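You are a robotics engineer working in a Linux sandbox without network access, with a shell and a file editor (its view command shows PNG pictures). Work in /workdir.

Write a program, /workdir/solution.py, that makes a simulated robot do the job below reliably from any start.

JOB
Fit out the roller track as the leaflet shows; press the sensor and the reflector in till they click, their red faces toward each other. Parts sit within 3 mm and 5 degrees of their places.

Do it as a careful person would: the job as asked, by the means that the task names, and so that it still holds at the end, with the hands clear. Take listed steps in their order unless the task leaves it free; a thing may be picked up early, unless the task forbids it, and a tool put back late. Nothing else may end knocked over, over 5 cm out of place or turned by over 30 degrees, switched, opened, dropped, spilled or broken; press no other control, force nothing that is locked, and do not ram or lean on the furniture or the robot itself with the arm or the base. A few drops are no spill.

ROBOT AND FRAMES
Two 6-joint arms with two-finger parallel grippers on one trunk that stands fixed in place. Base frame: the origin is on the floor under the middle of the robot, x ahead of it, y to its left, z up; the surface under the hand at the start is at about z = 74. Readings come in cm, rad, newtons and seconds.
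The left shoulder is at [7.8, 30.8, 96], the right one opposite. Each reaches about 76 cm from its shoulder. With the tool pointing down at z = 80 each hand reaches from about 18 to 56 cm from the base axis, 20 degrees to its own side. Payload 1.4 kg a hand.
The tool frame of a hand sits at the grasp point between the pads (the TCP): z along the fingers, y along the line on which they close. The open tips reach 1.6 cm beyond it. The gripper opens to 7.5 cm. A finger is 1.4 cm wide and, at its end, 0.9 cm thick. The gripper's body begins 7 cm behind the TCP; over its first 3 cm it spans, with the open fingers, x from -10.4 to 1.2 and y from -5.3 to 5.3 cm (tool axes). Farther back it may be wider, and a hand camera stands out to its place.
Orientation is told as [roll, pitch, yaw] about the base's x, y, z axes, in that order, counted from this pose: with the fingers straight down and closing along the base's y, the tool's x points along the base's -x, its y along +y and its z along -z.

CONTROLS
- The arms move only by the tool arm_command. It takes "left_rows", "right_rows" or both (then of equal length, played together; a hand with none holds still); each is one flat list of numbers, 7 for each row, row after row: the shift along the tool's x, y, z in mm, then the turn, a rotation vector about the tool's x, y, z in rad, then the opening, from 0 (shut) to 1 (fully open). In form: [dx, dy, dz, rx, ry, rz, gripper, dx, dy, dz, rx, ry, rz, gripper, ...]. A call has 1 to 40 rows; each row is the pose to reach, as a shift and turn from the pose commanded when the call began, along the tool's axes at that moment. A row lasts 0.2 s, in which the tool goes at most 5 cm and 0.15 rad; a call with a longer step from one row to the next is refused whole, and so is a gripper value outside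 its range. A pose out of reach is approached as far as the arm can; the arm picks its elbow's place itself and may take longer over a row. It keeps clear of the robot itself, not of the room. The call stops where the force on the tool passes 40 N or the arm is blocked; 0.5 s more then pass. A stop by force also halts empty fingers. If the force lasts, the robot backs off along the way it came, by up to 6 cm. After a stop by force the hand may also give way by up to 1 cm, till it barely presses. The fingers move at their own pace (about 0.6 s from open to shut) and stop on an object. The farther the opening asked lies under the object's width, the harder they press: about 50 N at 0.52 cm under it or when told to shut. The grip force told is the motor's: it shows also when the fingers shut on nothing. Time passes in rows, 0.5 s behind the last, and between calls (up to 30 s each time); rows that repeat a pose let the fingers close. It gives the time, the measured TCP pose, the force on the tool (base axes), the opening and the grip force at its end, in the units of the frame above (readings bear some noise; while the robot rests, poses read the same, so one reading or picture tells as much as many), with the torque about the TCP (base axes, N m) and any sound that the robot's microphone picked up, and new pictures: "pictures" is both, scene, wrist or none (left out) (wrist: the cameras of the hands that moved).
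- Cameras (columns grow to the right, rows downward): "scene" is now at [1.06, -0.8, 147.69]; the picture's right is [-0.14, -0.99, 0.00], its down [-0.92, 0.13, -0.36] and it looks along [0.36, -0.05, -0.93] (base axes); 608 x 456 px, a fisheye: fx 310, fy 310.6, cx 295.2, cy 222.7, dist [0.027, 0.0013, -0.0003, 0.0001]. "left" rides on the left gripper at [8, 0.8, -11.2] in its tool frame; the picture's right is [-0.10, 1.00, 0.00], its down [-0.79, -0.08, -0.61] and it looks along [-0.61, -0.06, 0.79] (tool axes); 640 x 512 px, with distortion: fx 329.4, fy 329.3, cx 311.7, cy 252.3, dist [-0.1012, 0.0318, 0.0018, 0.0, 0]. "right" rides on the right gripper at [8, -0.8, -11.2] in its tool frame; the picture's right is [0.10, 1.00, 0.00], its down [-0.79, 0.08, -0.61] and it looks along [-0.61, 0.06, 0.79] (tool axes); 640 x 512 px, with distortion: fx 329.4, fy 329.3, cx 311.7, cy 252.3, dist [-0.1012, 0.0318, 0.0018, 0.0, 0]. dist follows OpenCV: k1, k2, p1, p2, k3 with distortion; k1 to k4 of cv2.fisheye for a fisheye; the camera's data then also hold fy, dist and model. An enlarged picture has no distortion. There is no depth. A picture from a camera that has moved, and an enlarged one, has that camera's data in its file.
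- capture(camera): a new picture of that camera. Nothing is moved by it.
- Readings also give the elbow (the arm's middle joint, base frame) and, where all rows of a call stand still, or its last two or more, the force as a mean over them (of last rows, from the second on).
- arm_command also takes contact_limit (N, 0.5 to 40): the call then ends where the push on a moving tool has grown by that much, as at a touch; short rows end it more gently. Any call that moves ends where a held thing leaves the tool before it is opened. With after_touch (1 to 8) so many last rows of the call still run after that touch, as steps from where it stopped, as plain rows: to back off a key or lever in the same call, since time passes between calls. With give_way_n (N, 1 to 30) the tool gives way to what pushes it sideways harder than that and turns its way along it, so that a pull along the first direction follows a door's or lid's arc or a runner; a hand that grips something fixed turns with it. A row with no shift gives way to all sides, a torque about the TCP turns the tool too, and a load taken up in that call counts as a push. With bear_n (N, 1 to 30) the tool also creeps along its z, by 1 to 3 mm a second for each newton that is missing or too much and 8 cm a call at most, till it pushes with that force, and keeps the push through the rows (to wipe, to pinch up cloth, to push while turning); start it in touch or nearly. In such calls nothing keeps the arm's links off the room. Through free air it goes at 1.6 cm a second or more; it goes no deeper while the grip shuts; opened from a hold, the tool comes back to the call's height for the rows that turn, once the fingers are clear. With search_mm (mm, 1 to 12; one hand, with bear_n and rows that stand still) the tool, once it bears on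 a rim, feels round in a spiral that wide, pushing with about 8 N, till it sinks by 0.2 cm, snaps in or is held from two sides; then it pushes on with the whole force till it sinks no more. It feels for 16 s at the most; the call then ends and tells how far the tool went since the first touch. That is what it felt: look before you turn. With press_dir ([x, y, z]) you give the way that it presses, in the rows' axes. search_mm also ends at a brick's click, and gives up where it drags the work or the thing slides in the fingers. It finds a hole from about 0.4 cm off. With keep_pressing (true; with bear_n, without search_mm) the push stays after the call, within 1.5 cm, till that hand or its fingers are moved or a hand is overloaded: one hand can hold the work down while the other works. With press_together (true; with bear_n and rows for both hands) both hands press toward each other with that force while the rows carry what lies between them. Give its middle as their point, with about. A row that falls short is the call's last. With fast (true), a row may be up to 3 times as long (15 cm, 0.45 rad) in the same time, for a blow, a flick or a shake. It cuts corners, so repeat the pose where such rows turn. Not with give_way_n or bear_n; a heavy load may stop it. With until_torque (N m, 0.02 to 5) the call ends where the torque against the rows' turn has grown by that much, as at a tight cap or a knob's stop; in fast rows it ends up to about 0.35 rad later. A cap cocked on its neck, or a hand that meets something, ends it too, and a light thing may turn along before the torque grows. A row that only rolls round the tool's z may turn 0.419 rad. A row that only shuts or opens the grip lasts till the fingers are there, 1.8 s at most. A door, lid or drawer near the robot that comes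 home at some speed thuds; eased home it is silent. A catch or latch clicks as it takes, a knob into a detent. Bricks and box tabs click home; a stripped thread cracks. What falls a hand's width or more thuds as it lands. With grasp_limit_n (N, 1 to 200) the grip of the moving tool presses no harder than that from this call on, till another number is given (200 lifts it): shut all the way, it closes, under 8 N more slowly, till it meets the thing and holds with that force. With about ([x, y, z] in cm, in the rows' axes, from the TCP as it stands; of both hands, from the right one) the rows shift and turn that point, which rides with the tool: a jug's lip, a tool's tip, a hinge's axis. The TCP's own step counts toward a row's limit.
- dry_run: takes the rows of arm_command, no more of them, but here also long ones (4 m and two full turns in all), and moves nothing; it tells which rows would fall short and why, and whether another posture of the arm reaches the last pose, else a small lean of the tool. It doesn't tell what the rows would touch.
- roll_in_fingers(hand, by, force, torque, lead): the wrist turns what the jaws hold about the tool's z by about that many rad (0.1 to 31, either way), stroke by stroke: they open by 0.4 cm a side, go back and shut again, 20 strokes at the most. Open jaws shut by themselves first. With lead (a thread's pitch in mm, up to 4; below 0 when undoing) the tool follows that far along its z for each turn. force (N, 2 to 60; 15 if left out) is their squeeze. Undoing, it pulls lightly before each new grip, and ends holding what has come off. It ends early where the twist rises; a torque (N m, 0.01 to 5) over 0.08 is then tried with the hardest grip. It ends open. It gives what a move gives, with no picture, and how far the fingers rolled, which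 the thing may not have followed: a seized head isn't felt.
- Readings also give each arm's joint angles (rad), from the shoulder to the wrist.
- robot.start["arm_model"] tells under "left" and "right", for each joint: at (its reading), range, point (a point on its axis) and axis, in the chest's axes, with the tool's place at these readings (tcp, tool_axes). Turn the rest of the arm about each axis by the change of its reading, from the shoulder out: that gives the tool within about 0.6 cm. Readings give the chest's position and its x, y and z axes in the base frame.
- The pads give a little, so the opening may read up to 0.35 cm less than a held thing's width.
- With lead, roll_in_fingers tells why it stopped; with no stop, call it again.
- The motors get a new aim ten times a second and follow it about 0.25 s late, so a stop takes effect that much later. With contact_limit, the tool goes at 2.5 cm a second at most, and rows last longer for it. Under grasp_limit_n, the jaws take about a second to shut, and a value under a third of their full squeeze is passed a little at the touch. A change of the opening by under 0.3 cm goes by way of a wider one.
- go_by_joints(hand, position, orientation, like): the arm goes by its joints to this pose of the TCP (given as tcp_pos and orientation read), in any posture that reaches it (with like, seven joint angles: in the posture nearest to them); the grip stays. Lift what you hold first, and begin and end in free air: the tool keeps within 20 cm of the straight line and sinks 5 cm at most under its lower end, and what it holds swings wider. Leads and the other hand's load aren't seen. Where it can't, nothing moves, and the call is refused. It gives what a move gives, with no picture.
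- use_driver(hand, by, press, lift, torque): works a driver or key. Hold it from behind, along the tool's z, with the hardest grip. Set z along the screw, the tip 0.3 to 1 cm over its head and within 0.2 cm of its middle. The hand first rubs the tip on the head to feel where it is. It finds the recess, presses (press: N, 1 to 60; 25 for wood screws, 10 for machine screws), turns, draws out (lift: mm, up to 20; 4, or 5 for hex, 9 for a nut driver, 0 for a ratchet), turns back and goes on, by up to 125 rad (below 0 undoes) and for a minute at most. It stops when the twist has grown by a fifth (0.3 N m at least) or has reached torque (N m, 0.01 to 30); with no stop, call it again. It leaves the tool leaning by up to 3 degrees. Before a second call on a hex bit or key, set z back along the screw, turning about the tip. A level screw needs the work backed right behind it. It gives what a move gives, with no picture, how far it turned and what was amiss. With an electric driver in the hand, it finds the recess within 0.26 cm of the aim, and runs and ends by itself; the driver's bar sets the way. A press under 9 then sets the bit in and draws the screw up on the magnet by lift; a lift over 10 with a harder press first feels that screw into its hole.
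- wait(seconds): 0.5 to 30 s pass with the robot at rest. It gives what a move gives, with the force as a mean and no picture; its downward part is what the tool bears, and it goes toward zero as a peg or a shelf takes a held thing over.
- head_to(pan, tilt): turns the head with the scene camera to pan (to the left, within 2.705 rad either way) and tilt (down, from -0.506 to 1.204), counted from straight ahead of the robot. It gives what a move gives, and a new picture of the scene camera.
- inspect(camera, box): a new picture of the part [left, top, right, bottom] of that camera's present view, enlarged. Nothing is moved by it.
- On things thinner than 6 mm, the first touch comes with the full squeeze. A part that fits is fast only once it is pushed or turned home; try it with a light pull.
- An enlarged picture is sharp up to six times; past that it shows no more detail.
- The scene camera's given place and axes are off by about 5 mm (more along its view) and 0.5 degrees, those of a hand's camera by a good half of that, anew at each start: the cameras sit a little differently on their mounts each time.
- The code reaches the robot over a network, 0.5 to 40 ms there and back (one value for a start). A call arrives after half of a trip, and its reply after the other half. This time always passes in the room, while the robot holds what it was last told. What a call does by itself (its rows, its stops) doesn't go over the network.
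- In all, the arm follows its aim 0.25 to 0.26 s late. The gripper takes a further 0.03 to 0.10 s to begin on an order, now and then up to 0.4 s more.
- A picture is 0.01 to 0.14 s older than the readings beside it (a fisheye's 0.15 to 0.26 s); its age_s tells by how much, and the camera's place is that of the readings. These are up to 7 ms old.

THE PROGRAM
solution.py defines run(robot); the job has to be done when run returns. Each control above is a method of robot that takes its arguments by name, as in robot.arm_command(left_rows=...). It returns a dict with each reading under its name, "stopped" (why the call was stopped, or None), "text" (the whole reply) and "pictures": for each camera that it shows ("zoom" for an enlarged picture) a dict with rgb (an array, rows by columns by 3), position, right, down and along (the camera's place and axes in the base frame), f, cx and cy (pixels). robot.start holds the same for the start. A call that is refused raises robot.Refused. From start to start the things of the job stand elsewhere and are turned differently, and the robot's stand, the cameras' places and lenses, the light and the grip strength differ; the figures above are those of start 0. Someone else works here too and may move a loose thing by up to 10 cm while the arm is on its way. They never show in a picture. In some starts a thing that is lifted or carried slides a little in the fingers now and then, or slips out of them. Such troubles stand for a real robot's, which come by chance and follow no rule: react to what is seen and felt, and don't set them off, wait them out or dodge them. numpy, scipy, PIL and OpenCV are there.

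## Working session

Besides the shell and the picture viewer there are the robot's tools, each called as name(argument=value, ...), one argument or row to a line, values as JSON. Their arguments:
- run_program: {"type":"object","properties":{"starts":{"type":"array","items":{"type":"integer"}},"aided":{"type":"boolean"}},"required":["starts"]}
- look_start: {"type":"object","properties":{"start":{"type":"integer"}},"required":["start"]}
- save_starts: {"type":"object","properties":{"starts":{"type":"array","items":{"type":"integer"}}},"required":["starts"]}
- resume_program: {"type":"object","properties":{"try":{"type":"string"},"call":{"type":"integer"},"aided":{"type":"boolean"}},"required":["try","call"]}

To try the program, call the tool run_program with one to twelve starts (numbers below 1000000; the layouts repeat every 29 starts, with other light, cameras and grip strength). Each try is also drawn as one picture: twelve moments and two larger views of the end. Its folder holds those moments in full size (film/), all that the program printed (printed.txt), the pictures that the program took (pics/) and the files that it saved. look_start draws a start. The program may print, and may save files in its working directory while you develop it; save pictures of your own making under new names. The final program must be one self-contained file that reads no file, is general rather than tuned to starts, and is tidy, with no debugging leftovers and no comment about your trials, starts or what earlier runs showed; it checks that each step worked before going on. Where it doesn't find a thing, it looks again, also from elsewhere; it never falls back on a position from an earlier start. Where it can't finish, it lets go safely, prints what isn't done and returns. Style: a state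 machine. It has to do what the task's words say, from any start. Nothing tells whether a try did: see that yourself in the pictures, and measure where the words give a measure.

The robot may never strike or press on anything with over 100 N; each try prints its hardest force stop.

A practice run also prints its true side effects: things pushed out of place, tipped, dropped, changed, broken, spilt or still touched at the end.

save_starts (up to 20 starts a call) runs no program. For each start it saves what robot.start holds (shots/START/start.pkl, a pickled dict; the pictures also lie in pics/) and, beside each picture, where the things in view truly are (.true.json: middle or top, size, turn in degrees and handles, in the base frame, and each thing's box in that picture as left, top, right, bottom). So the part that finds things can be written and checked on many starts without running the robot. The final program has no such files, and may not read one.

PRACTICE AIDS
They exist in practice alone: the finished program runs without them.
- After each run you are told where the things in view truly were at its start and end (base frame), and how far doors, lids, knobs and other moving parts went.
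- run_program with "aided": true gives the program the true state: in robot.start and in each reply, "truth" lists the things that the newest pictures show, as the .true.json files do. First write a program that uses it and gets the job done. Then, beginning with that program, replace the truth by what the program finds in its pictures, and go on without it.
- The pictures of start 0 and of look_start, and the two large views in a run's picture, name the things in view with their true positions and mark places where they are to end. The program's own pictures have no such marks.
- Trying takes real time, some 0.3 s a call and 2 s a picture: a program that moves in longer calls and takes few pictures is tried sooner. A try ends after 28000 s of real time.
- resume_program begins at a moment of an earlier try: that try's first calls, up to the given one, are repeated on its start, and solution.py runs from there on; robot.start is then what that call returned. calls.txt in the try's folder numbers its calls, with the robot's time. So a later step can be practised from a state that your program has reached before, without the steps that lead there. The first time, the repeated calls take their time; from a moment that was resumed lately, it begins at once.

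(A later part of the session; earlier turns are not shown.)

```bash
cd /workdir && cat src/50_bench.py
```

```text
# ------------------------------------------------------------------------ parts and the bench

SURE = 0.29


class Kind:
    """A sort of part. Its frame has the world's axes when it sits in its place.

    entry: how far above its place it is just clear of the track. twins: turns that leave the part
    as it is. holds: ways to grip it, each (tool x, tool z, width, pad points with their costs, depths);
    a pad point lies `depth` beyond the TCP. berths: its poses in the holder strip.
    """

    def __init__(self, name, shape, paint, places, entry, twins, holds, berths=()):
        self.name, self.shape, self.paint, self.entry = name, shape, paint, entry
        self.places, self.berths = [pose(at) for at in places], berths
        self.twins = pose(axes=turn(np.array(twins) * DEG))
        self.rolls, self.clicks = name.endswith("roller"), name in ("sensor", "reflector")
        self.body = shape.solids[0].corners
        self.middle = self.body.mean(0)
        self.radius = np.linalg.norm(shape.corners - self.middle, axis=1).max()
        self.cloud = shape.points[::max(1, len(shape.points) // 300)]
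        self.rests = [np.eye(3)] if self.rolls else self.stable_attitudes()
        self.grips, self.widths, grip_costs = (np.array(column) for column in zip(*self.list_grips(holds)))
        # A pick is a turn of the part's frame and a grip. A roller may be taken from any side.
        spins = np.array([0, -7, 7, -14, 14, -20, 20, -26, 26, -32, 32] if self.rolls else [0])
        self.turns = (self.twins[:, None] @ pose(axes=turn(np.outer(spins * DEG, X)))).reshape(-1, 4, 4)
        self.pick_costs = np.add.outer(np.tile((spins / 8) ** 2, len(twins)), grip_costs)
        picks = np.transpose(np.unravel_index(np.argsort(self.pick_costs, axis=None), self.pick_costs.shape))
        self.batches = np.split(picks, [n for n in (200, 600, 1600, 4000, 9000) if n < len(picks)])

    def stable_attitudes(self):
        """The ways it can lie on a level surface; the first is upright."""
        hull, rests = ConvexHull(self.shape.corners), [np.eye(3)]
        for plane in hull.equations[np.argsort(hull.equations[:, 3] + hull.equations[:, :3] @ self.middle)[::-1]]:
            down, height = plane[:3], -(plane[:3] @ self.middle + plane[3])
            known = max(-(rest @ twin[:3, :3] @ down)[2] for rest in rests for twin in self.twins) > 0.99
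            if not known and height < 2.5 and (hull.equations @ np.r_[self.middle + height * down, 1]).max() < 1e-6:
                rests.append(Rotation.align_vectors([-Z], [down])[0].as_matrix())
        return rests

    def list_grips(self, holds):
        for forward, down, width, pads, depths in holds:
            upright = np.c_[forward, np.cross(down, forward), down]
            for (rank, pad), depth, pitch in itertools.product(pads, depths, span(-60, 60, 7.5) * DEG):
                grip = pose(pad, upright @ turn(Y * pitch)) @ pose(-Z * depth)
                bite = (TIP - depth) * np.cos(pitch) + 0.65 * abs(np.sin(pitch))
                # Seen level and edge-on, the reflector's distance is hard to judge.
                edge_on = (self.clicks and width < 1.5) * ramp(abs(unit(place(grip, HAND_EYE)[0] - self.middle)[2]), 0.35, 0.14)
                if bite > 0.05 and not self.shape.holds(place(grip, finger_points(width + 0.3) + 0.35 * Z)).any():
                    yield grip, width, rank + 7 * max(0.85 - bite, 0) ** 2 + 0.8 * (depth - depths[0]) + (pitch / 0.52) ** 2 + 8 * edge_on
        # As a last resort the corners of the fingertips pinch a roller's axle.
        for pitch in span(7.5, 37.5, 7.5) * DEG if self.rolls else ():
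            yield pose((4.38, 0, -0.3), TOOL_DOWN @ turn(Y * pitch)) @ pose((-0.7, 0, -TIP)), 0.6, 14 + (pitch / 0.4) ** 2

    def settled(self, frame):
        """The twin of a pose that has the part's z uppermost."""
        if self.rolls:
            side = unit(np.cross(Z, frame[:3, 0]))
            return pose(frame[:3, 3], np.c_[frame[:3, 0], side, np.cross(frame[:3, 0], side)])
        return max(frame @ self.twins, key=lambda twin: round(twin[2, 2], 3))

    def offset(self, frame, goal, eye=None):
        """How far the farthest corner of the part is from where it would be at the goal; given an eye, across its sight."""
        misses = place(self.settled(frame) @ self.twins, self.body) - place(goal, self.body)
        if eye is not None:
            misses = np.cross(misses, unit(eye - place(goal, self.body)))
        return np.linalg.norm(misses, axis=-1).max(1).min()

    def sits(self, found, seat, view):
        """Whether a fit shows the part in this seat."""
        return found.merit > SURE and self.offset(found.pose, seat) < 0.55 and self.offset(found.pose, seat, view.eye) < 0.32

    def level(self, frame):
        """The nearest attitude in which the part rests on a level surface."""
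        ups = np.array([rest[2] for rest in self.rests]) @ self.twins[:, :3, :3] @ frame[:3, :3].T
        up = max(ups.reshape(-1, 3), key=lambda up: up[2])
        return Rotation.align_vectors([Z], [up])[0].as_matrix() @ frame[:3, :3]

    def lying(self, attitude, spots):
        """Poses with this attitude and the part's middle over spots on its support."""
        lift = -place(pose(axes=attitude), self.shape.corners)[:, 2].min()
        return pose(spots + Z * lift - attitude @ self.middle * (1, 1, 0), attitude)


TIP, HAND_EYE = 1.65, np.array([[8.0, 0.0, -11.2]])
FINGER_STEPS = [((0.55, TIP), (-0.65, 0.7), 0.88), ((-1.2, 0.55), (-3.15, 0.85), 1.0),
                ((-2.95, -1.2), (-5.05, 0.85), 1.8), ((-4.7, -2.95), (-7.87, 0.85), 2.2), ((-7.0, -4.7), (-10.4, 0.85), 2.2)]


@functools.lru_cache(maxsize=None)
def finger_points(width):
    """Points on the undersides and edges of the space that the fingers take up, in the tool frame."""
    rows = []
    for (top, bottom), ends, thickness in FINGER_STEPS:
        sides, step = np.array([0, thickness]) + width / 2, 0.45 - 0.2 * min(bottom, 0)
        rows += [lattice(span(*ends, step), span(*sides, step - 0.02), [bottom]), lattice(ends, sides, span(top, bottom, step))]
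    points = np.unique(np.vstack(rows).round(3), axis=0)
    return np.vstack([points, points * (1, -1, 1)])


BODY_POINTS = np.vstack([lattice(span(-10.4, 1.2, 1.5), span(-5.3, 5.3, 1.5), [-7.0]),
                         lattice([-10.4, -6.5, -2.6, 1.2], span(-5.3, 5.3, 1.8), [-8.5, -10.0]),
                         lattice(span(6.2, 9.8, 1.2), span(-2.4, 2.4, 1.6), [-10.3, -12.0, -14.0]),
                         lattice(span(1.0, 5.0, 1.4), [-2.0, 0.0, 2.0], [-11.5])]
                        + [ring((-4.4, 0, z), 3.8, count=12) for z in span(-11, -23, 2)])

HALF_TURNS = [(0, 0, 0), (0, 0, 180), (0, 180, 0), (180, 0, 0)]
ROLLER_WIDTH = 2.2
ROLLER_HOLDS = [(-X, -Z, ROLLER_WIDTH, [(0.8 * abs(x), (x, 0, 0)) for x in span(-3.3, 3.3, 0.83)], (0.8, 0.95, 1.1, 1.25, 1.4, 1.55, 1.75))]
ROLLER_PLACES = [(0, y, 4.47) for y in NOTCHES]
BRAKE = Kind("brake roller", roller_shape("red"), "red", [ROLLER_PLACES[k] for k in (5, 2)], 1.35, HALF_TURNS[:2], ROLLER_HOLDS)
STEEL = Kind("steel roller", roller_shape("steel"), "steel", [ROLLER_PLACES[k] for k in (6, 4, 3, 1, 0)], 1.35, HALF_TURNS[:2], ROLLER_HOLDS)
GUIDE = Kind("side guide", guide_shape(), "yellow", [(x, 1.3, RAIL_TOP + 0.9) for x in (5.2, -5.2)], 1.2, HALF_TURNS,
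             [(-Y, -Z, 1.6, [(0, (0, -3.2, 0)), (0.2, (0, -4.2, 0)), (0.8, (0, -5.4, 0)), (2.5, (0, -7, 0))], (1.05, 1.2, 1.35, 1.6))])
STOP = Kind("end stop", stop_shape(), "orange", [(0, STOP_SLOT, 5.75)], 2.75, HALF_TURNS[:2],
            [(-X, -Z, 0.8, [(0.5 * abs(x), (x, 0, 1.6)) for x in (0, -1.5, 1.5, -3, 3)], (0.0, 0.7, 1.3))])
# The sensor and the reflector are also gripped from their sides, for when they have toppled.
SENSOR_HOLDS = [(way, -Z, 1.95, [(2.5 * abs(x) + 2 * (z - 2) ** 2, x * way + z * Z) for x in (0, -0.55, 0.55) for z in (2.0, 2.4, 2.8)], (0.6, 0.9, 1.2, 1.5))
                for way in (X, -X, Y, -Y)]
SENSOR_HOLDS += [(way, down, 1.95, [(1 + (z - 2) ** 2, z * Z) for z in (2.0, 2.4, 2.8)], (0.9, 1.1, 1.3, 1.5))
                 for way in (Z, -Z) for down in (X, -X, Y, -Y)]
SENSOR = Kind("sensor", sensor_shape(), "blue", [(-SOCKET_X, SOCKET_Y, POST_TOP)], 1.05, HALF_TURNS[:1], SENSOR_HOLDS,
              [pose(SENSOR_HOLDER, turn(Z * yaw * DEG)) for yaw in (0, 90, 180, 270)])
REFLECTOR_HOLDS = [(way, -Z, width, [(2 * abs(x) + 2 * (z - 2.5) ** 2, x * way + z * Z) for x in shifts for z in (2.5, 3.2)], (0.3, 0.7, 1.15, 1.5, 1.8))
                   for way, width, shifts in ((X, 2.96, [0]), (-X, 2.96, [0]), (Y, 1.05, [0, -0.9, 0.9]), (-Y, 1.05, [0, -0.9, 0.9]))]
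REFLECTOR_HOLDS += [(way, down, width, [(1 + (z - 2.2) ** 2, z * Z - shift * down) for z in (2.2, 2.9)], (0.9, 1.05, 1.2, 1.35, 1.5, 1.7))
                    for way in (Z, -Z) for down, width, shift in ((X, 2.96, 0.3), (-X, 2.96, 0.3), (Y, 1.05, 0), (-Y, 1.05, 0))]
REFLECTOR = Kind("reflector", reflector_shape(), "white", [(SOCKET_X, SOCKET_Y, POST_TOP)], 1.0, HALF_TURNS[:1], REFLECTOR_HOLDS,
                 [pose(REFLECTOR_HOLDER, turn(Z * yaw * DEG)) for yaw in (0, 180)])
KINDS = [BRAKE, STEEL, GUIDE, STOP, SENSOR, REFLECTOR]


class Part:
    """A part on the bench. `seat` is its place in the track, once it sits there."""

    def __init__(self, kind, frame, merit):
        self.kind, self.pose, self.merit, self.seat = kind, kind.settled(frame), merit, None
        self.face_known = kind is not REFLECTOR

    @property
    def middle(self):
        return place(self.pose, self.kind.middle[None])[0]

    @property
    def thing(self):
        return self.pose, self.kind.shape.solids

    @property
    def toppled(self):
        return bool(self.kind.clicks and self.pose[2, 2] < 0.8)

    @property
    def in_track(self):
        x, y, _ = place(self.pose, self.kind.cloud).T
        return bool(((np.abs(x) < 5.3) & (np.abs(y) < 15.3)).any())

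    def overlaps(self, other):
        cores = [place(inverse(b.pose) @ a.pose, (a.kind.cloud + a.kind.middle) / 2) for a, b in ((self, other), (other, self))]
        return other.kind.shape.holds(cores[0]).mean() + self.kind.shape.holds(cores[1]).mean() > 0.05

    def covers(self, other, eye):
        """Whether, seen from the eye, this part lies mostly over the other."""
        beyond = place(self.pose, self.kind.cloud + self.kind.middle) + self.pose[:3, 3] - eye
        return other.kind.shape.solids[0].hides(local(other.pose, eye), local(other.pose, beyond)).mean() > 0.5

    def tell_face(self, view):
        """The reflector's front and back have one outline; see which of them is red."""
        both = self.pose @ pose(axes=turn([0 * Z, np.pi * Z]))
        scores = [paint_match(view, self.kind.shape, frame) for frame in both]
        if not self.face_known and abs(scores[0] - scores[1]) > 0.14:
            self.pose, self.face_known = both[np.argmax(scores)], True


class Relief:
    """The height of everything on the bench, on a grid."""

    CELL, ORIGIN, SIZE = 0.1, np.array([-36.0, -76.0]), (860, 1570)

    def __init__(self, things, under=None):
        self.heights = np.zeros(self.SIZE, np.float32) if under is None else under.heights.copy()
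        self.grown = {0: self.heights}
        for frame, solids in things:
            for solid in solids:
                cells = (place(frame, solid.corners)[:, :2] - self.ORIGIN) / self.CELL
                (a, b), (c, d) = np.clip([np.floor(cells.min(0)), np.ceil(cells.max(0)) + 1], 0, self.SIZE).astype(int)
                points = lattice(np.arange(a, c), np.arange(b, d), [0])[:, :2] * self.CELL + self.ORIGIN
                normals = solid.normals @ frame[:3, :3].T
                rise = np.where(np.abs(normals[:, 2]) < 1e-6, 1e-6, normals[:, 2])
                levels = (normals @ frame[:3, 3] - solid.offsets + 0.01 - points @ normals[:, :2].T) / rise
                top, bottom = levels[:, rise > 0].min(1), levels[:, rise < 0].max(1)
                window = self.heights[a:c, b:d]
                np.maximum(window, np.where(top > bottom, top, 0).reshape(window.shape), out=window)

    def widened(self, margin):
        """The greatest height within about `margin` around each cell."""
        if margin not in self.grown:
            cells = round(margin / self.CELL)
            square = round(0.4 * cells)
            heights = cv2.dilate(self.heights, np.ones((2 * square + 1,) * 2, np.uint8))
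            self.grown[margin] = cv2.dilate(heights, cv2.getStructuringElement(cv2.MORPH_CROSS, (3, 3)), iterations=cells - square)
        return self.grown[margin]

    def under(self, points, margin=0.0):
        return sample(self.widened(margin), ((points[..., :2] - self.ORIGIN) / self.CELL)[..., ::-1], cv2.INTER_NEAREST)

    def clearance(self, frames, points, margin):
        """For each frame, the least height of its points over the relief."""
        if not frames.size:
            return np.zeros(0)
        rows = (pose(np.r_[-self.ORIGIN, 0]) @ frames.reshape(-1, 4, 4) / self.CELL).astype(np.float32)
        x, y, z = (rows[:, k].copy() @ np.c_[points, np.ones(len(points))].T.astype(np.float32) for k in range(3))
        return (z * self.CELL - cv2.remap(self.widened(margin), y, x, cv2.INTER_NEAREST)).min(1).reshape(frames.shape[:-2])


@functools.lru_cache(maxsize=1)
def fitted_track(seats):
    """The fixtures together with the bodies of seated parts, given as pairs of kind and position."""
    return Shape(FIXTURES.solids + [Solid(kind.body + at, smooth=kind.rolls) for kind, at in seats], step=0.4)


class Bench:
    """What is known to stand on the bench."""

    def __init__(self, leaflet, base):
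        self.parts, self.leaflet, self.shoulders = [], leaflet, (base, SHOULDERS)
        self.fixed = Relief([(np.eye(4), FIXTURES.solids + PIN_BULK + PALLET + NEXT_BENCH_AND_WALL), (leaflet, LEAFLET_BULK), self.shoulders])

    def loose(self, kind=None):
        return [part for part in self.parts if part.seat is None and kind in (None, part.kind)]

    def open_places(self, kind):
        return [goal for goal in kind.places if not any(goal is part.seat for part in self.parts)]

    def missing(self, kind):
        return len(kind.places) - sum(part.kind is kind for part in self.parts)

    def things(self, *but):
        return [part.thing for part in self.parts if part not in but]

    def blockers(self, *but):
        return self.things(*but) + [(np.eye(4), TRACK_BULK), (self.leaflet, LEAFLET.solids), self.shoulders]

    def relief(self, *but):
        return Relief(self.things(*but), self.fixed)

    def landmarks(self):
        return fitted_track(tuple((part.kind, tuple(part.seat[:3, 3])) for part in self.parts if part.seat is not None))

    def explain(self, view):
        shapes = [(np.eye(4), shape) for shape in (self.landmarks(), SEAMS, BENCH_TOP)] + [(self.leaflet, LEAFLET)]
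        return view.explain(shapes, [place(self.leaflet, LEAFLET.corners), PALLET[0].corners])

    def supports(self, view, kind, fallen):
        """Sets of spots in view on which a part may lie. One that has fallen may also bridge the rails or lie on the rollers."""
        spots = lattice(span(BENCH_X[0] + 0.5, BENCH_X[1], 0.3), span(BENCH_Y[0] + 0.5, BENCH_Y[1], 0.3), [0])
        spots = spots[view.shows(spots + Z, slack=np.inf)]
        heights = self.relief(*self.loose()).under(spots, 0.4)
        spots[:, 2] = np.where((heights > 0.9) & (np.abs(spots[:, 1]) > 20) & (spots[:, 1] < 50), 0.6, heights)
        on_top = spots[(np.abs(spots[:, 0]) < 6) & (np.abs(spots[:, 1]) < 16)] * (1, 1, 0) + Z * (RAIL_TOP - 0.3)
        return [spots[heights < 1.9]] + [on_top] * bool(fallen and (kind.radius > 4 or self.parts != self.loose()))

    def find(self, view, kind, fallen=False):
        """All that looks like a part of this kind in the view, the likeliest first."""
        circle = 2 * np.pi / (1 + (len(kind.twins) > 1 and not (fallen and kind is STOP)))
        yaws = turn(np.outer(span(0, circle, min(0.26, 0.55 / kind.radius))[:-1], Z))
        painted = np.maximum(view.paint(kind.paint), view.paint("glass") * kind.clicks)
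        found = []
        for spots, rest in itertools.product(self.supports(view, kind, fallen), kind.rests if fallen or kind.clicks else kind.rests[:1]):
            heights = place(kind.lying(rest, np.zeros(3)), kind.body)[:, 2]
            likely = spots[sample(painted, view.project(spots + Z * heights.max())[0]) > 0.65]
            for start in search(view, kind.shape, likely + Z * heights.mean(), yaws @ rest, 8 + 5 * len(kind.places), kind.middle):
                result = fit(view, kind.shape, start, resting_spread(kind, start, 0.4, 5, fallen), (5, 4, 3, 2, 2))
                found.append(Part(kind, result.pose, result.merit))
        found = distinct(filter(self.bears, found), 0.07)[:3 + len(kind.places)]
        for part in found:
            result = fit_either(view, kind.shape, self.beliefs(part, view.eye), 800)
            part.pose, part.merit = kind.settled(result.pose), result.merit
            part.tell_face(view)
            self.rest(part, view.eye)
        return distinct(filter(self.bears, found), 0.1)

    def bears(self, part):
        """Whether a part can lie there. The bench's bright edge and the leaflet's pictures may look like one."""
        (x, y, _), (depth, side, _) = part.middle, local(self.leaflet, part.middle)
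        return x > BENCH_X[0] + 0.3 and y > BENCH_Y[0] + 0.2 and not (depth > -0.3 and abs(side) < 21)

    def beliefs(self, part, eye):
        """How a part may lie: level on what is under it, if that is flat, or else askew."""
        kind, sight = part.kind, eye - part.middle
        attitude = kind.level(part.pose)
        level = pose(part.middle - attitude @ kind.middle, attitude)
        points = place(level, np.vstack([kind.shape.corners, kind.shape.points]))
        soles = points[points[:, 2] < points[:, 2].min() + 0.05]
        beliefs = [(part.pose, resting_spread(kind, part.pose, 0.4, 4, askew=True))]
        for height in np.unique(self.fixed.under(soles).round(1))[::-1]:
            rise = height - soles[0, 2]
            if abs(rise) < 0.75 and np.mean(self.fixed.under(soles + sight / sight[2] * rise) > height - 0.1) > 0.45:
                return [(pose(sight / sight[2] * rise) @ level, spread([0.4, 0.4, 0.06], [0.5, 0.5, 4]))] + beliefs
        return beliefs

    def rest(self, part, eye):
        """If the part seems a little in or over its support, move it along the line of sight."""
        points = place(part.pose, np.vstack([part.kind.shape.corners, part.kind.shape.points]))
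        depths = self.fixed.under(points) - points[:, 2]
        depth, sight = depths[depths < 0.35].max(initial=-1), eye - part.middle
        if depth > -0.25:
            part.pose = pose(sight / sight[2] * depth) @ part.pose


def fit_part(view, kind, beliefs, tries=2400, held=False):
    """Fit a part from close by.

    The reflector's white turns dark in the hand's shadow, and glare bleaches the sensor's top.
    A guide's long edges fit anywhere along it, so its holes are sought.
    """
    view.least_paint = 0.7 * (kind is REFLECTOR or (kind is SENSOR and held))
    found = fit_either(view, kind.shape, beliefs, tries)
    if kind is GUIDE:
        slides = np.outer(span(-10.5, 10.5, 0.1), found.pose[:3, 1])
        top, darkness = 0.9 * np.sign(local(found.pose, view.eye)[2]), 0
        for hole in GUIDE_HOLES:
            core, rim = (place(found.pose, ring(hole + top * Z, radius, count=8)) + slides[:, None] for radius in (0.15, 0.55))
            inside, outside = (sample(view.tones, view.project(points)[0])[..., 0] for points in (core, rim))
            darkness += np.maximum(1 - inside.mean(1) / (outside.min(1) + 1), 0) * view.shows(rim).all(1)
        if darkness.max() > darkness[len(slides) // 2] + 0.15:
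            slid = fit_widely(view, kind.shape, pose(slides[darkness.argmax()]) @ found.pose, beliefs[0][1], tries)
            return slid if slid.merit > 0.9 * found.merit else found
    return found


def distinct(parts, least):
    """The parts with some merit, the likeliest first, without those that overlap a likelier one."""
    kept = []
    for part in sorted(parts, key=lambda part: -part.merit * min(part.kind.radius, 5) ** 0.3):
        if part.merit > least and not any(part.overlaps(other) for other in kept):
            kept.append(part)
    return kept


def resting_spread(kind, frame, shift, degrees, askew=False):
    """The doubt about a part that rests on something, given the doubt about its place and heading."""
    slope, height = (8, 0.5) if askew else (4, 0.3) if kind.rolls else (1.5, 0.15)
    if kind.rolls:
        return spread([shift, shift, height], [1, slope, degrees], kind.settled(frame)[:3, :3])
    return spread([shift, shift, height], [slope, slope, degrees])
```

```bash
cd /workdir && cat src/60_plan.py
```

```text
# ---------------------------------------------------------------------------------- planning

# How far each finger stands off a part, the margins asked beside and under it, and the cost.
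# The first is a last resort for picking up: a finger may graze what is next to the part.
ROOMS = ((0.1, 0.0, -0.2, 20.0), (0.12, 0.1, 0.0, 9.0), (0.25, 0.2, 0.17, 3.0), (0.5, 0.2, 0.17, 1.5), (0.8, 0.3, 0.17, 0.3), (1.3, 0.5, 0.17, 0.0))
DETOUR = 4.0
PINCHES = np.array([pose(axes=turn(X * spin * DEG) @ TOOL_DOWN @ turn(Y * side * pitch * DEG)) @ pose(-Z * depth)
                    for spin, side, pitch, depth in itertools.product((0, -7, 7), (1, -1), (15, 30, 38, 42, 45, 47, 49, 51), (1.3, 1.7))])
SHOVES = np.array([pose((side, -15.7, -0.3), turn(Z * yaw * DEG) @ TOOL_DOWN @ turn(Y * pitch * DEG)) @ pose(-Z * TIP)
                   for side, yaw, pitch in itertools.product((0, -0.4, 0.4), span(-180, 0, 30), span(-45, 45, 7.5))])


def posture_costs(arm, tools, relief):
    """What it costs to have the hand's body at each pose; infinite where it cannot be."""
    costs = np.full(len(tools), np.inf)
    live = np.linalg.norm(tools[:, :2, 3] - arm.shoulder[:2], axis=1) < 75
    live[live] = relief.clearance(tools[live], BODY_POINTS, 0.5) > 0.3
    if live.any():
        room = np.minimum(arm.solve(tools[live])[1], arm.solve(raised(tools[live], 3.0))[1])
        crowding = sum(ramp(relief.clearance(tools[live], BODY_POINTS, margin), margin + 0.5, 0) for margin in (1.0, 2.0))
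        eyes = (raised(tools[live], 3.0) @ arm.mount)[:, None, :3, 3]
        rays = eyes + (tools[live, None, :3, 3] - eyes) * span(0.1, 0.6, 0.1)[:, None]
        blind = (relief.under(rays, 2.0) > np.maximum(rays[..., 2], 10)).any(1)
        costs[live] = np.where(room > 0.02, 5 * ramp(room, 0.4, 0.03) ** 2 + 1.5 * crowding + 12 * blind, np.inf)
    return costs


def grip_costs(arm, tools, widths, relief, weight=1.0, rooms=ROOMS):
    """What it costs to have the fingers round a part at each pose, and how far they may stand off."""
    costs, gaps = np.full(len(tools), np.inf), np.zeros(len(tools))
    for width in np.unique(widths):
        free = (widths == width) & (tools[:, 2, 2] < -0.4)
        for room, beside, under, cost in rooms:
            free[free] = relief.clearance(tools[free], finger_points(width + 2 * room), beside) > under
            costs[free], gaps[free] = weight * cost, room
        free, fins = (widths == width) & (gaps > 0), finger_points(width + 1.0)
        costs[free] += 1.5 * (relief.clearance(tools[free], fins[fins[:, 2] < 0], 0.5) < 0.4)
        costs[free] += 1.8 * ramp(relief.clearance(tools[free], fins, 0.5), 0.4, 0.1)
    costs[gaps > 0] += posture_costs(arm, tools[gaps > 0], relief)
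    return costs, gaps


class Move:
    """One arm takes a part from `source` to `target`; these are poses of the part.

    `grip` is the tool's pose in the part's frame, `seat` the place in the track, if it goes to one.
    `entry` is how deep it goes into a seat or a berth. A move without a target slides the part along the bench by `haul`.
    """

    def __init__(self, arm, part, cost, source, grip, width, gap, target=None, release_gap=0.0, goal=None):
        self.arm, self.part, self.cost, kind = arm, part, cost, part.kind
        self.source, self.turn, self.grip, self.width = source, inverse(part.pose) @ source, grip, width
        self.gap, self.target, self.release_gap = gap, target, release_gap
        self.seat = goal if among(goal, kind.places) else None
        self.entry = kind.entry if among(goal, kind.places + list(kind.berths)) else 0.0
        self.gripped = self.haul = None

    @property
    def way(self):
        """The side from which the hand comes."""
        return self.source[:3, 2] if self.part.kind.rolls else Z

    def over_source(self, height):
        return pose(self.way * height) @ self.source @ self.grip


def among(frame, frames):
    return any(frame is other for other in frames)


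def cheapest(moves):
    return min((move for move in moves if move), key=lambda move: move.cost, default=None)


class Planner:
    """Decides which part goes where next, by which arm and in which grip."""

    def __init__(self, bench, arms):
        self.bench, self.arms, self.failed, self.sights = bench, arms, [], []

    def distrust(self, tools):
        """The extra cost of poses like those in which a grip has failed."""
        return sum(4 * (np.linalg.norm(gap(tool, tools) * (1, 1, 1, 6, 6, 6), axis=1) < 1.5) for tool in self.failed)

    def pick_costs(self, arm, kind, start, picks, relief):
        """What each of these picks costs for a part that lies at `start`, and how far the fingers may stand off."""
        turns, grips = picks.T
        tools = start @ kind.turns[turns] @ kind.grips[grips]
        costs, gaps = grip_costs(arm, tools, kind.widths[grips], relief)
        return costs + self.distrust(tools) + kind.pick_costs[turns, grips], gaps

    def move(self, arm, part, start, goals, relief, bound=np.inf):
        """The arm's easiest move of a part to one of the goals (pairs of cost and pose), if under the bound."""
        kind, best = part.kind, None
        ends = (np.array([frame for _, frame in goals])[:, None] @ kind.twins).reshape(-1, 4, 4)
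        extras = np.repeat([cost for cost, _ in goals], len(kind.twins))
        weight = 1.0 if kind.clicks and not among(goals[0][1], kind.places) else 0.4
        for batch in kind.batches:
            turns, grips = batch.T
            if kind.pick_costs[turns[0], grips[0]] + extras.min() >= bound:
                break
            costs, gaps = self.pick_costs(arm, kind, start, batch, relief)
            order = np.argsort(costs)[:np.sum(costs + extras.min() < bound)]
            order = order[np.sort(np.unique(grips[order], return_index=True)[1])][:None if part.toppled else max(16, 600 // len(ends))]
            if len(order):
                tools = (ends[:, None] @ kind.grips[grips[order]]).reshape(-1, 4, 4)
                put_costs, put_gaps = grip_costs(arm, tools, np.tile(kind.widths[grips[order]], len(ends)), relief, weight, ROOMS[1:])
                totals = put_costs + np.add.outer(extras, costs[order]).ravel()
                if totals.min() < bound:
                    end, pick = divmod(totals.argmin(), len(order))
                    bound, pick = totals.min(), order[pick]
                    best = Move(arm, part, bound, start @ kind.turns[turns[pick]], kind.grips[grips[pick]], kind.widths[grips[pick]], gaps[pick],
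                                ends[end], put_gaps[totals.argmin()], goals[end // len(kind.twins)][1])
        return best

    def direct(self, parts, places, *ignored):
        """The easiest move of one of the parts to one of the places, the first place preferred."""
        goals, reliefs = list(enumerate(places)), [self.bench.relief(part, *ignored) for part in parts]
        for bound in (8.0, np.inf):
            best = None
            for (part, relief), arm in itertools.product(zip(parts, reliefs), self.arms):
                best = self.move(arm, part, part.pose, goals, relief, best.cost if best else bound) or best
            if best:
                return best
        return None

    def relay(self, parts, places):
        """A seated roller is moved on, to leave its place to one that cannot be brought so far."""
        seated = [other for other in self.bench.parts if other.kind is parts[0].kind and other.seat is not None]
        for move in sorted(filter(None, (self.direct([other], places) for other in seated)), key=lambda move: move.cost):
            if onward := self.direct(parts, [move.part.seat], move.part):
                move.cost += onward.cost + DETOUR / 2
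                return move
        return None

    def grippers(self, part, *ignored):
        """The arms that can grip a part."""
        relief = self.bench.relief(part, *ignored)
        return [arm for arm in self.arms
                if any(np.isfinite(self.pick_costs(arm, part.kind, part.pose, batch, relief)[0]).any() for batch in part.kind.batches)]

    def fetch(self, part):
        """The fingers pinch one end of a roller that cannot be picked up. They swing it round as they close, and draw it nearer."""
        relief, itself, moves = self.bench.relief(part), Relief([part.thing]), []
        for twin, end, angle in itertools.product(part.kind.twins, (-4.3, -3.6, -2.9, -2.2, 2.5), np.array([0, -20, 20, -35, 35, -50, 50]) * DEG):
            sweep = part.pose @ twin @ pose(end * X, turn(np.outer(np.linspace(0, angle, 10), Z))) @ pose(-end * X)
            if relief.clearance(sweep, 0.9 * part.kind.cloud, 0).min() > -0.1 and sweep[-1, 0, 3] > BENCH_X[0] + 7:
                for arm, room in itertools.product(self.arms, (1.3, 2.5)):
                    if move := self.pinch(arm, part, sweep[-1], pose(end * X) @ PINCHES, room, (relief, itself)):
                        move.cost += 3 * DETOUR + 5 * abs(angle) + 8 * max(abs(end) + abs(np.tan(angle)) - 3.3, 0) + room
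                        moves += [move] * bool(angle or move.haul.any())
        return cheapest(moves)

    def pinch(self, arm, part, swung, grips, room, reliefs):
        """The easiest of these grips on a roller as it will lie when swung, with the haul toward the shoulder that can follow."""
        costs = posture_costs(arm, swung @ grips, reliefs[0])
        costs, grips = costs[np.isfinite(costs)], grips[np.isfinite(costs)]
        tools, inward = swung @ grips, (arm.shoulder - part.middle) * (1, 1, 0)
        for relief, (margin, cost) in itertools.product(reliefs, ((0.3, np.inf), (0.6, 3.0), (0.9, 1.5))):
            costs[relief.clearance(tools, finger_points(ROLLER_WIDTH + 2 * room), margin) < 0.1] += cost
        if not np.isfinite(costs).any():
            return None
        steps = pose(np.outer(np.arange(1, np.clip(np.linalg.norm(inward) - 52, 2, 9)), unit(inward)))
        free = reliefs[0].clearance(steps[:, None] @ tools, np.vstack([finger_points(ROLLER_WIDTH + 1.0), BODY_POINTS]), 0.5) > 0.1
        hauls = np.cumprod(free & (reliefs[0].clearance(steps @ swung, 0.9 * part.kind.cloud, 0.4) > -0.1)[:, None], 0).sum(0)
        costs += self.distrust(tools) + 0.6 * (8 - hauls) + 5 * (grips[:, 2] @ (0, 0, TIP, 1) + 0.25)
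        move = Move(arm, part, costs.min(), swung, grips[costs.argmin()], ROLLER_WIDTH, room)
        move.haul = hauls[costs.argmin()] * unit(inward)
        return move

    def shove(self, part, other):
        """The shut fingers push a guide along by its end, till it no longer lies flush beside the other one."""
        relief, itself, fingers, moves = self.bench.relief(part), Relief([part.thing]), finger_points(0.3), []
        for arm, source in itertools.product(self.arms, part.pose @ part.kind.twins[:2]):
            beside, ahead, _ = local(source, other.middle)
            steps = pose(np.outer(np.linspace(0, 9.5 + ahead, 12), source[:3, 1]))
            slides, tools = steps @ source, steps[:, None] @ source @ SHOVES
            if abs(beside) < 3.2 and abs(ahead) < 6.5 and slides[-1, 0, 3] > BENCH_X[0] + 9 and relief.clearance(slides, 0.8 * part.kind.cloud, 0).min() > -0.1:
                costs = posture_costs(arm, tools[0], relief) + posture_costs(arm, tools[-1], relief) + self.distrust(tools[0]) + 8 * SHOVES[:, 2, 2] + 8
                for margin, cost in ((0.15, np.inf), (0.5, 3.0)):
                    costs[np.minimum(relief.clearance(tools, fingers, margin).min(0), itself.clearance(tools[0], fingers, 0.5)) < 0.1] += cost
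                moves.append(Move(arm, part, costs.min() + 3 * DETOUR + 0.5 * ahead, source, SHOVES[costs.argmin()], 0.0, 0.1))
                moves[-1].haul = steps[-1, :3, 3]
        return cheapest(move for move in moves if np.isfinite(move.cost))

    def free_spots(self, part, arm, relief):
        """Costs and poses for putting the part down on open, level bench beside the track, as it lies or more upright."""
        kind, ranked = part.kind, []
        spots = lattice(span(BENCH_X[0] + 7, 26, 1.0), span(BENCH_Y[0] + 7, 50, 1.0), [0])
        spots = spots[(np.abs(spots[:, 0]) > 10) | (np.abs(spots[:, 1]) > 19.5)]
        spots[:, 2] = self.bench.fixed.under(spots)
        spots = spots[spots[:, 2] < 0.7]
        lying, *others = sorted(kind.rests, key=lambda rest: -rest[2] @ part.pose[2, :3])
        higher = [rest for rest in others if rest[2, 2] > max(lying[2, 2], -0.6) + 0.3]
        for rest, yaw in itertools.product([lying] + higher[:1], span(0, 330, 30) * DEG):
            if yaw < np.pi or len(kind.twins) == 1:
                frames = kind.lying(turn(Z * yaw) @ rest, spots)
                points = place(frames, kind.cloud[::4])
                level = (np.abs(relief.under(points) - spots[:, 2:]).max(1) < 0.05) & (points[..., 0].min(1) > BENCH_X[0] + 2)
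                crowding = np.array([relief.under(points, margin).max(1) - spots[:, 2] for margin in (0.6, 1.5, 3.0)])
                cost = (2 * ramp(crowding[1:], 0, 2.5).sum(0) + spots[:, 2] + np.linalg.norm(spots - part.middle, axis=1) / 30
                        + ((np.linalg.norm(spots[:, :2] - arm.shoulder[:2], axis=1) - 40) / 16) ** 2 + kind.rolls * abs(np.sin(yaw))
                        + 18 * (part.toppled and rest is kind.rests[0]))
                cost[~level | (crowding[0] > 0.05)] = np.inf
                for rank in range(4):
                    if np.isfinite(cost.min()):
                        best = cost.argmin()
                        ranked.append((cost[best] + rank, cost[best], frames[best]))
                        cost[np.linalg.norm(spots - spots[best], axis=1) < 8] = np.inf
        return [entry[1:] for entry in sorted(ranked, key=lambda entry: entry[0])[:None if part.toppled else 24]]

    def aside(self, part):
        """A move to a berth or a spot on the bench from which the part can be taken on to its place.

        A toppled part is laid so that a leaning hand can stand it up, in its place or in a berth.
        """
        kind, relief, moves = part.kind, self.bench.relief(part), []
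        later = Relief([(seat, other.shape.solids) for other in KINDS[2:KINDS.index(kind)] for seat in other.places], relief)
        places = [(0, seat) for seat in self.bench.open_places(kind) or kind.places]
        berths = [(-6.0, berth) for berth in kind.berths
                  if np.linalg.norm(gap(berth, part.pose)[:2]) > 1 and relief.clearance(berth, kind.cloud[kind.cloud[:, 2] > 0.3], 0.6) > 0]
        ends, bound = [places] + [[(DETOUR, berth) for _, berth in berths]] * (part.toppled and len(berths) > 0), 9.0 + 15 * part.toppled
        for arm in self.grippers(part):
            goals = []
            for cost, frame in berths + [spot for spot in self.free_spots(part, arm, relief) if kind.offset(spot[1], part.pose) > 1.5]:
                onward = cheapest(self.move(other, part, frame, end, later, bound) for other in self.arms for end in ends)
                goals.append((cost + DETOUR + (onward.cost if onward else 1.7 * bound), frame))
            moves.append(goals and self.move(arm, part, part.pose, goals, relief))
        return cheapest(moves)

    def unblock(self, part):
        """A move that takes away what keeps the fingers from a part."""
        others = [other for other in self.bench.parts if other is not part and not (other.kind.clicks and other.seat is not None)]
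        for other in sorted(others, key=lambda other: np.linalg.norm(other.middle - part.middle) - other.kind.radius)[:3]:
            if self.grippers(part, other) and (move := self.aside(other)):
                return move
        return None

    def next_move(self, kind):
        """The next move toward seating the parts of this kind. The track is cleared first."""
        places = self.bench.open_places(kind)
        inside = sorted((part for part in self.bench.loose() if part.in_track), key=lambda part: part.kind is kind)
        parts = inside or self.bench.loose(kind)
        if len(inside) > 1 or parts[0].kind is not kind:
            move = next(filter(None, map(self.aside, inside)), None)
        else:
            move = self.direct(parts, places)
            if not move or move.cost > 9:
                move = cheapest([move, kind.rolls and self.relay(parts, places)] + [self.aside(part) for part in ([move.part] if move else parts)])
        if not move or move.cost > 4 * DETOUR:
            fetches = [self.fetch(part) for part in ([move.part] if move else parts) if part.kind.rolls and part.seat is None]
            move = cheapest([move] + fetches + [self.shove(*pair) for pair in itertools.permutations(parts, 2) if pair[0].kind is pair[1].kind is GUIDE])
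        return move or next(filter(None, map(self.unblock, parts)), None)

    def viewpoint(self, point, part=None, facing=np.zeros(3)):
        """An arm and a pose from which its camera sees a point: from above, from a new side and, if given, along a line."""
        relief, screen, options = self.bench.relief(), self.bench.relief(part), []
        earlier = np.reshape([sight for target, sight in self.sights if np.linalg.norm(target - point) < 2], (-1, 3))
        for arm in self.arms:
            heading = turn(Z * np.arctan2(*(point - arm.shoulder)[1::-1]))
            axes = [heading @ turn(-Y * lean) @ turn(Z * yaw) @ TOOL_DOWN for lean in span(-10, 40, 10) * DEG for yaw in span(-105, 105, 15) * DEG]
            tools = np.vstack([pose(point, axes) @ pose((ahead, 0, -12)) for ahead in (-2, 3, 8)])
            sights = unit((tools @ arm.mount)[:, :3, 3] - point)
            costs = posture_costs(arm, tools, relief) - 12 * sights[:, 2] - 12 * np.abs(sights @ facing)
            rays = point + sights[:, None] * span(1.2, 14, 0.25)[:, None]
            costs += sum(5 * (screen.under(rays, margin) > rays[..., 2]).any(1) for margin in (0.1, 0.6))
            costs += 4 * ramp(sights @ earlier.T, 0.9, 1).sum(1)
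            costs[relief.clearance(tools, finger_points(FULL_OPENING), 2.0) < 2.5] = np.inf
            options.append((costs.min(), arm, tools[costs.argmin()], sights[costs.argmin()]))
        cost, arm, tool, sight = min(options, key=lambda option: option[0])
        self.sights.append((point, sight))
        return (arm, tool) if np.isfinite(cost) else (None, None)


def peril(tools, load):
    """For each pose, how much too near the bench's front edge a load is for its height."""
    if not len(load):
        return np.zeros(len(tools))
    x, _, z = place(tools, load).mean(1).T
    return np.maximum(BENCH_X[0] + 4 + 0.6 * z - x, 0)


def escape(arm, joints, points, relief, load=()):
    """Postures that lead from this one up into free air, and their clearances.

    After the first bit, the way bends aside from what is tall, from the edge of the arm's reach and, with a load, from the bench's.
    """
    steps = np.vstack([[1.5 * Z]] + [ring(rise * Z, radius, count=8) for rise in (1.5, 0) for radius in (0.8, 1.8)])
    postures, clearances = [joints], [relief.clearance(arm.tool_at(joints), points, 2.0)]
    while clearances[-1] < 14 and len(postures) < 18:
        tools = pose(steps) @ arm.tool_at(postures[-1])
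        tried, room = arm.solve(tools)
        touch, near, wide = (np.minimum(relief.clearance(tools, points, margin), 14) for margin in (0.3, 1.0, 2.0))
        merit = touch + near + wide - np.linalg.norm(steps[:, :2], axis=1) * (1.5 + 3 * (touch[0] < 2)) - 2 * peril(tools, load)
        merit[(room < 0.02) | (touch < min(touch[0], 0.3))] = -np.inf
        if np.isinf(merit.max()):
            break
        postures.append(tried[merit.argmax()])
        clearances.append(wide[merit.argmax()])
    return postures, np.array(clearances)


def crossings(arm, start, end, loaded):
    """Ways from one posture to another: direct, drawn in toward the shoulder, and with the arm folded.

    With a load, they are first tried well back from the bench's edge.
    """
    direct, brinks = np.linspace(start, end, 7), [BENCH_X[0] + 11] * loaded + [-np.inf]
    for brink, pull, picks in itertools.product(brinks, (0, 3, 6, 10, 14, 19), ([0, 1, 2, 3, 4, 5, 6], [0, 0, 2, 3, 4, 6, 6])):
        tools = arm.tool_at(direct[picks])
        shifts = pull * unit((arm.shoulder - tools[:, :3, 3]) * (1, 1, 0)) * np.array([0, 0.9, 1, 1, 1, 0.9, 0])[:, None]
        shifts[1:-1, 0] = np.maximum(shifts[1:-1, 0], brink - tools[1:-1, 0, 3])
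        postures, room = arm.solve(pose(shifts) @ tools)
        shifted = shifts.any(1)
        if (room[shifted] > 0.02).all():
            yield list(np.where(shifted[:, None], postures, direct[picks]))
    for folded in (0.5, 1):
        middle = direct[3].copy()
        middle[1:5] += folded * (arm.PARKED - middle)[1:5]
        yield [start, middle, end]


def plan_route(arm, goal, opening, relief, load):
    """Legs (lists of postures) from here to the goal: up, across and down; none if there is no way.

    A load is kept low and over the bench.
    """
    present, points = (np.vstack([finger_points(round(max(width, arm.reading("width")), 1))[::2], BODY_POINTS, load]) for width in (0, opening))
    routes, escapes = [], [escape(arm, arm.aim, present, relief, load), escape(arm, goal, points, relief)]
    for margin, heights in ((2.0, (2.5, 4.5, 7.0, 10.5)), (2.0, (13.5,)), (1.0, (4.5, 7.0, 10.5, 13.5))):
        for height in heights:
            up, down = (postures[:1 + np.argmax(np.minimum(clearances, height))] for postures, clearances in escapes)
            for across in crossings(arm, up[-1], down[-1], len(load) > 0):
                tools = arm.tool_at(subdivided(across, 42 // (len(across) - 1)))
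                if relief.clearance(tools, points, margin).min() > 0.9 * margin:
                    risk = peril(arm.tool_at(arm.path(up + across + down[::-1])), load).sum()
                    routes.append((tools[:, 2, 3].mean() + risk / 4, [up, across, down[::-1]]))
                    break
        if routes:
            return min(routes, key=lambda route: route[0])[1]
    return []
```

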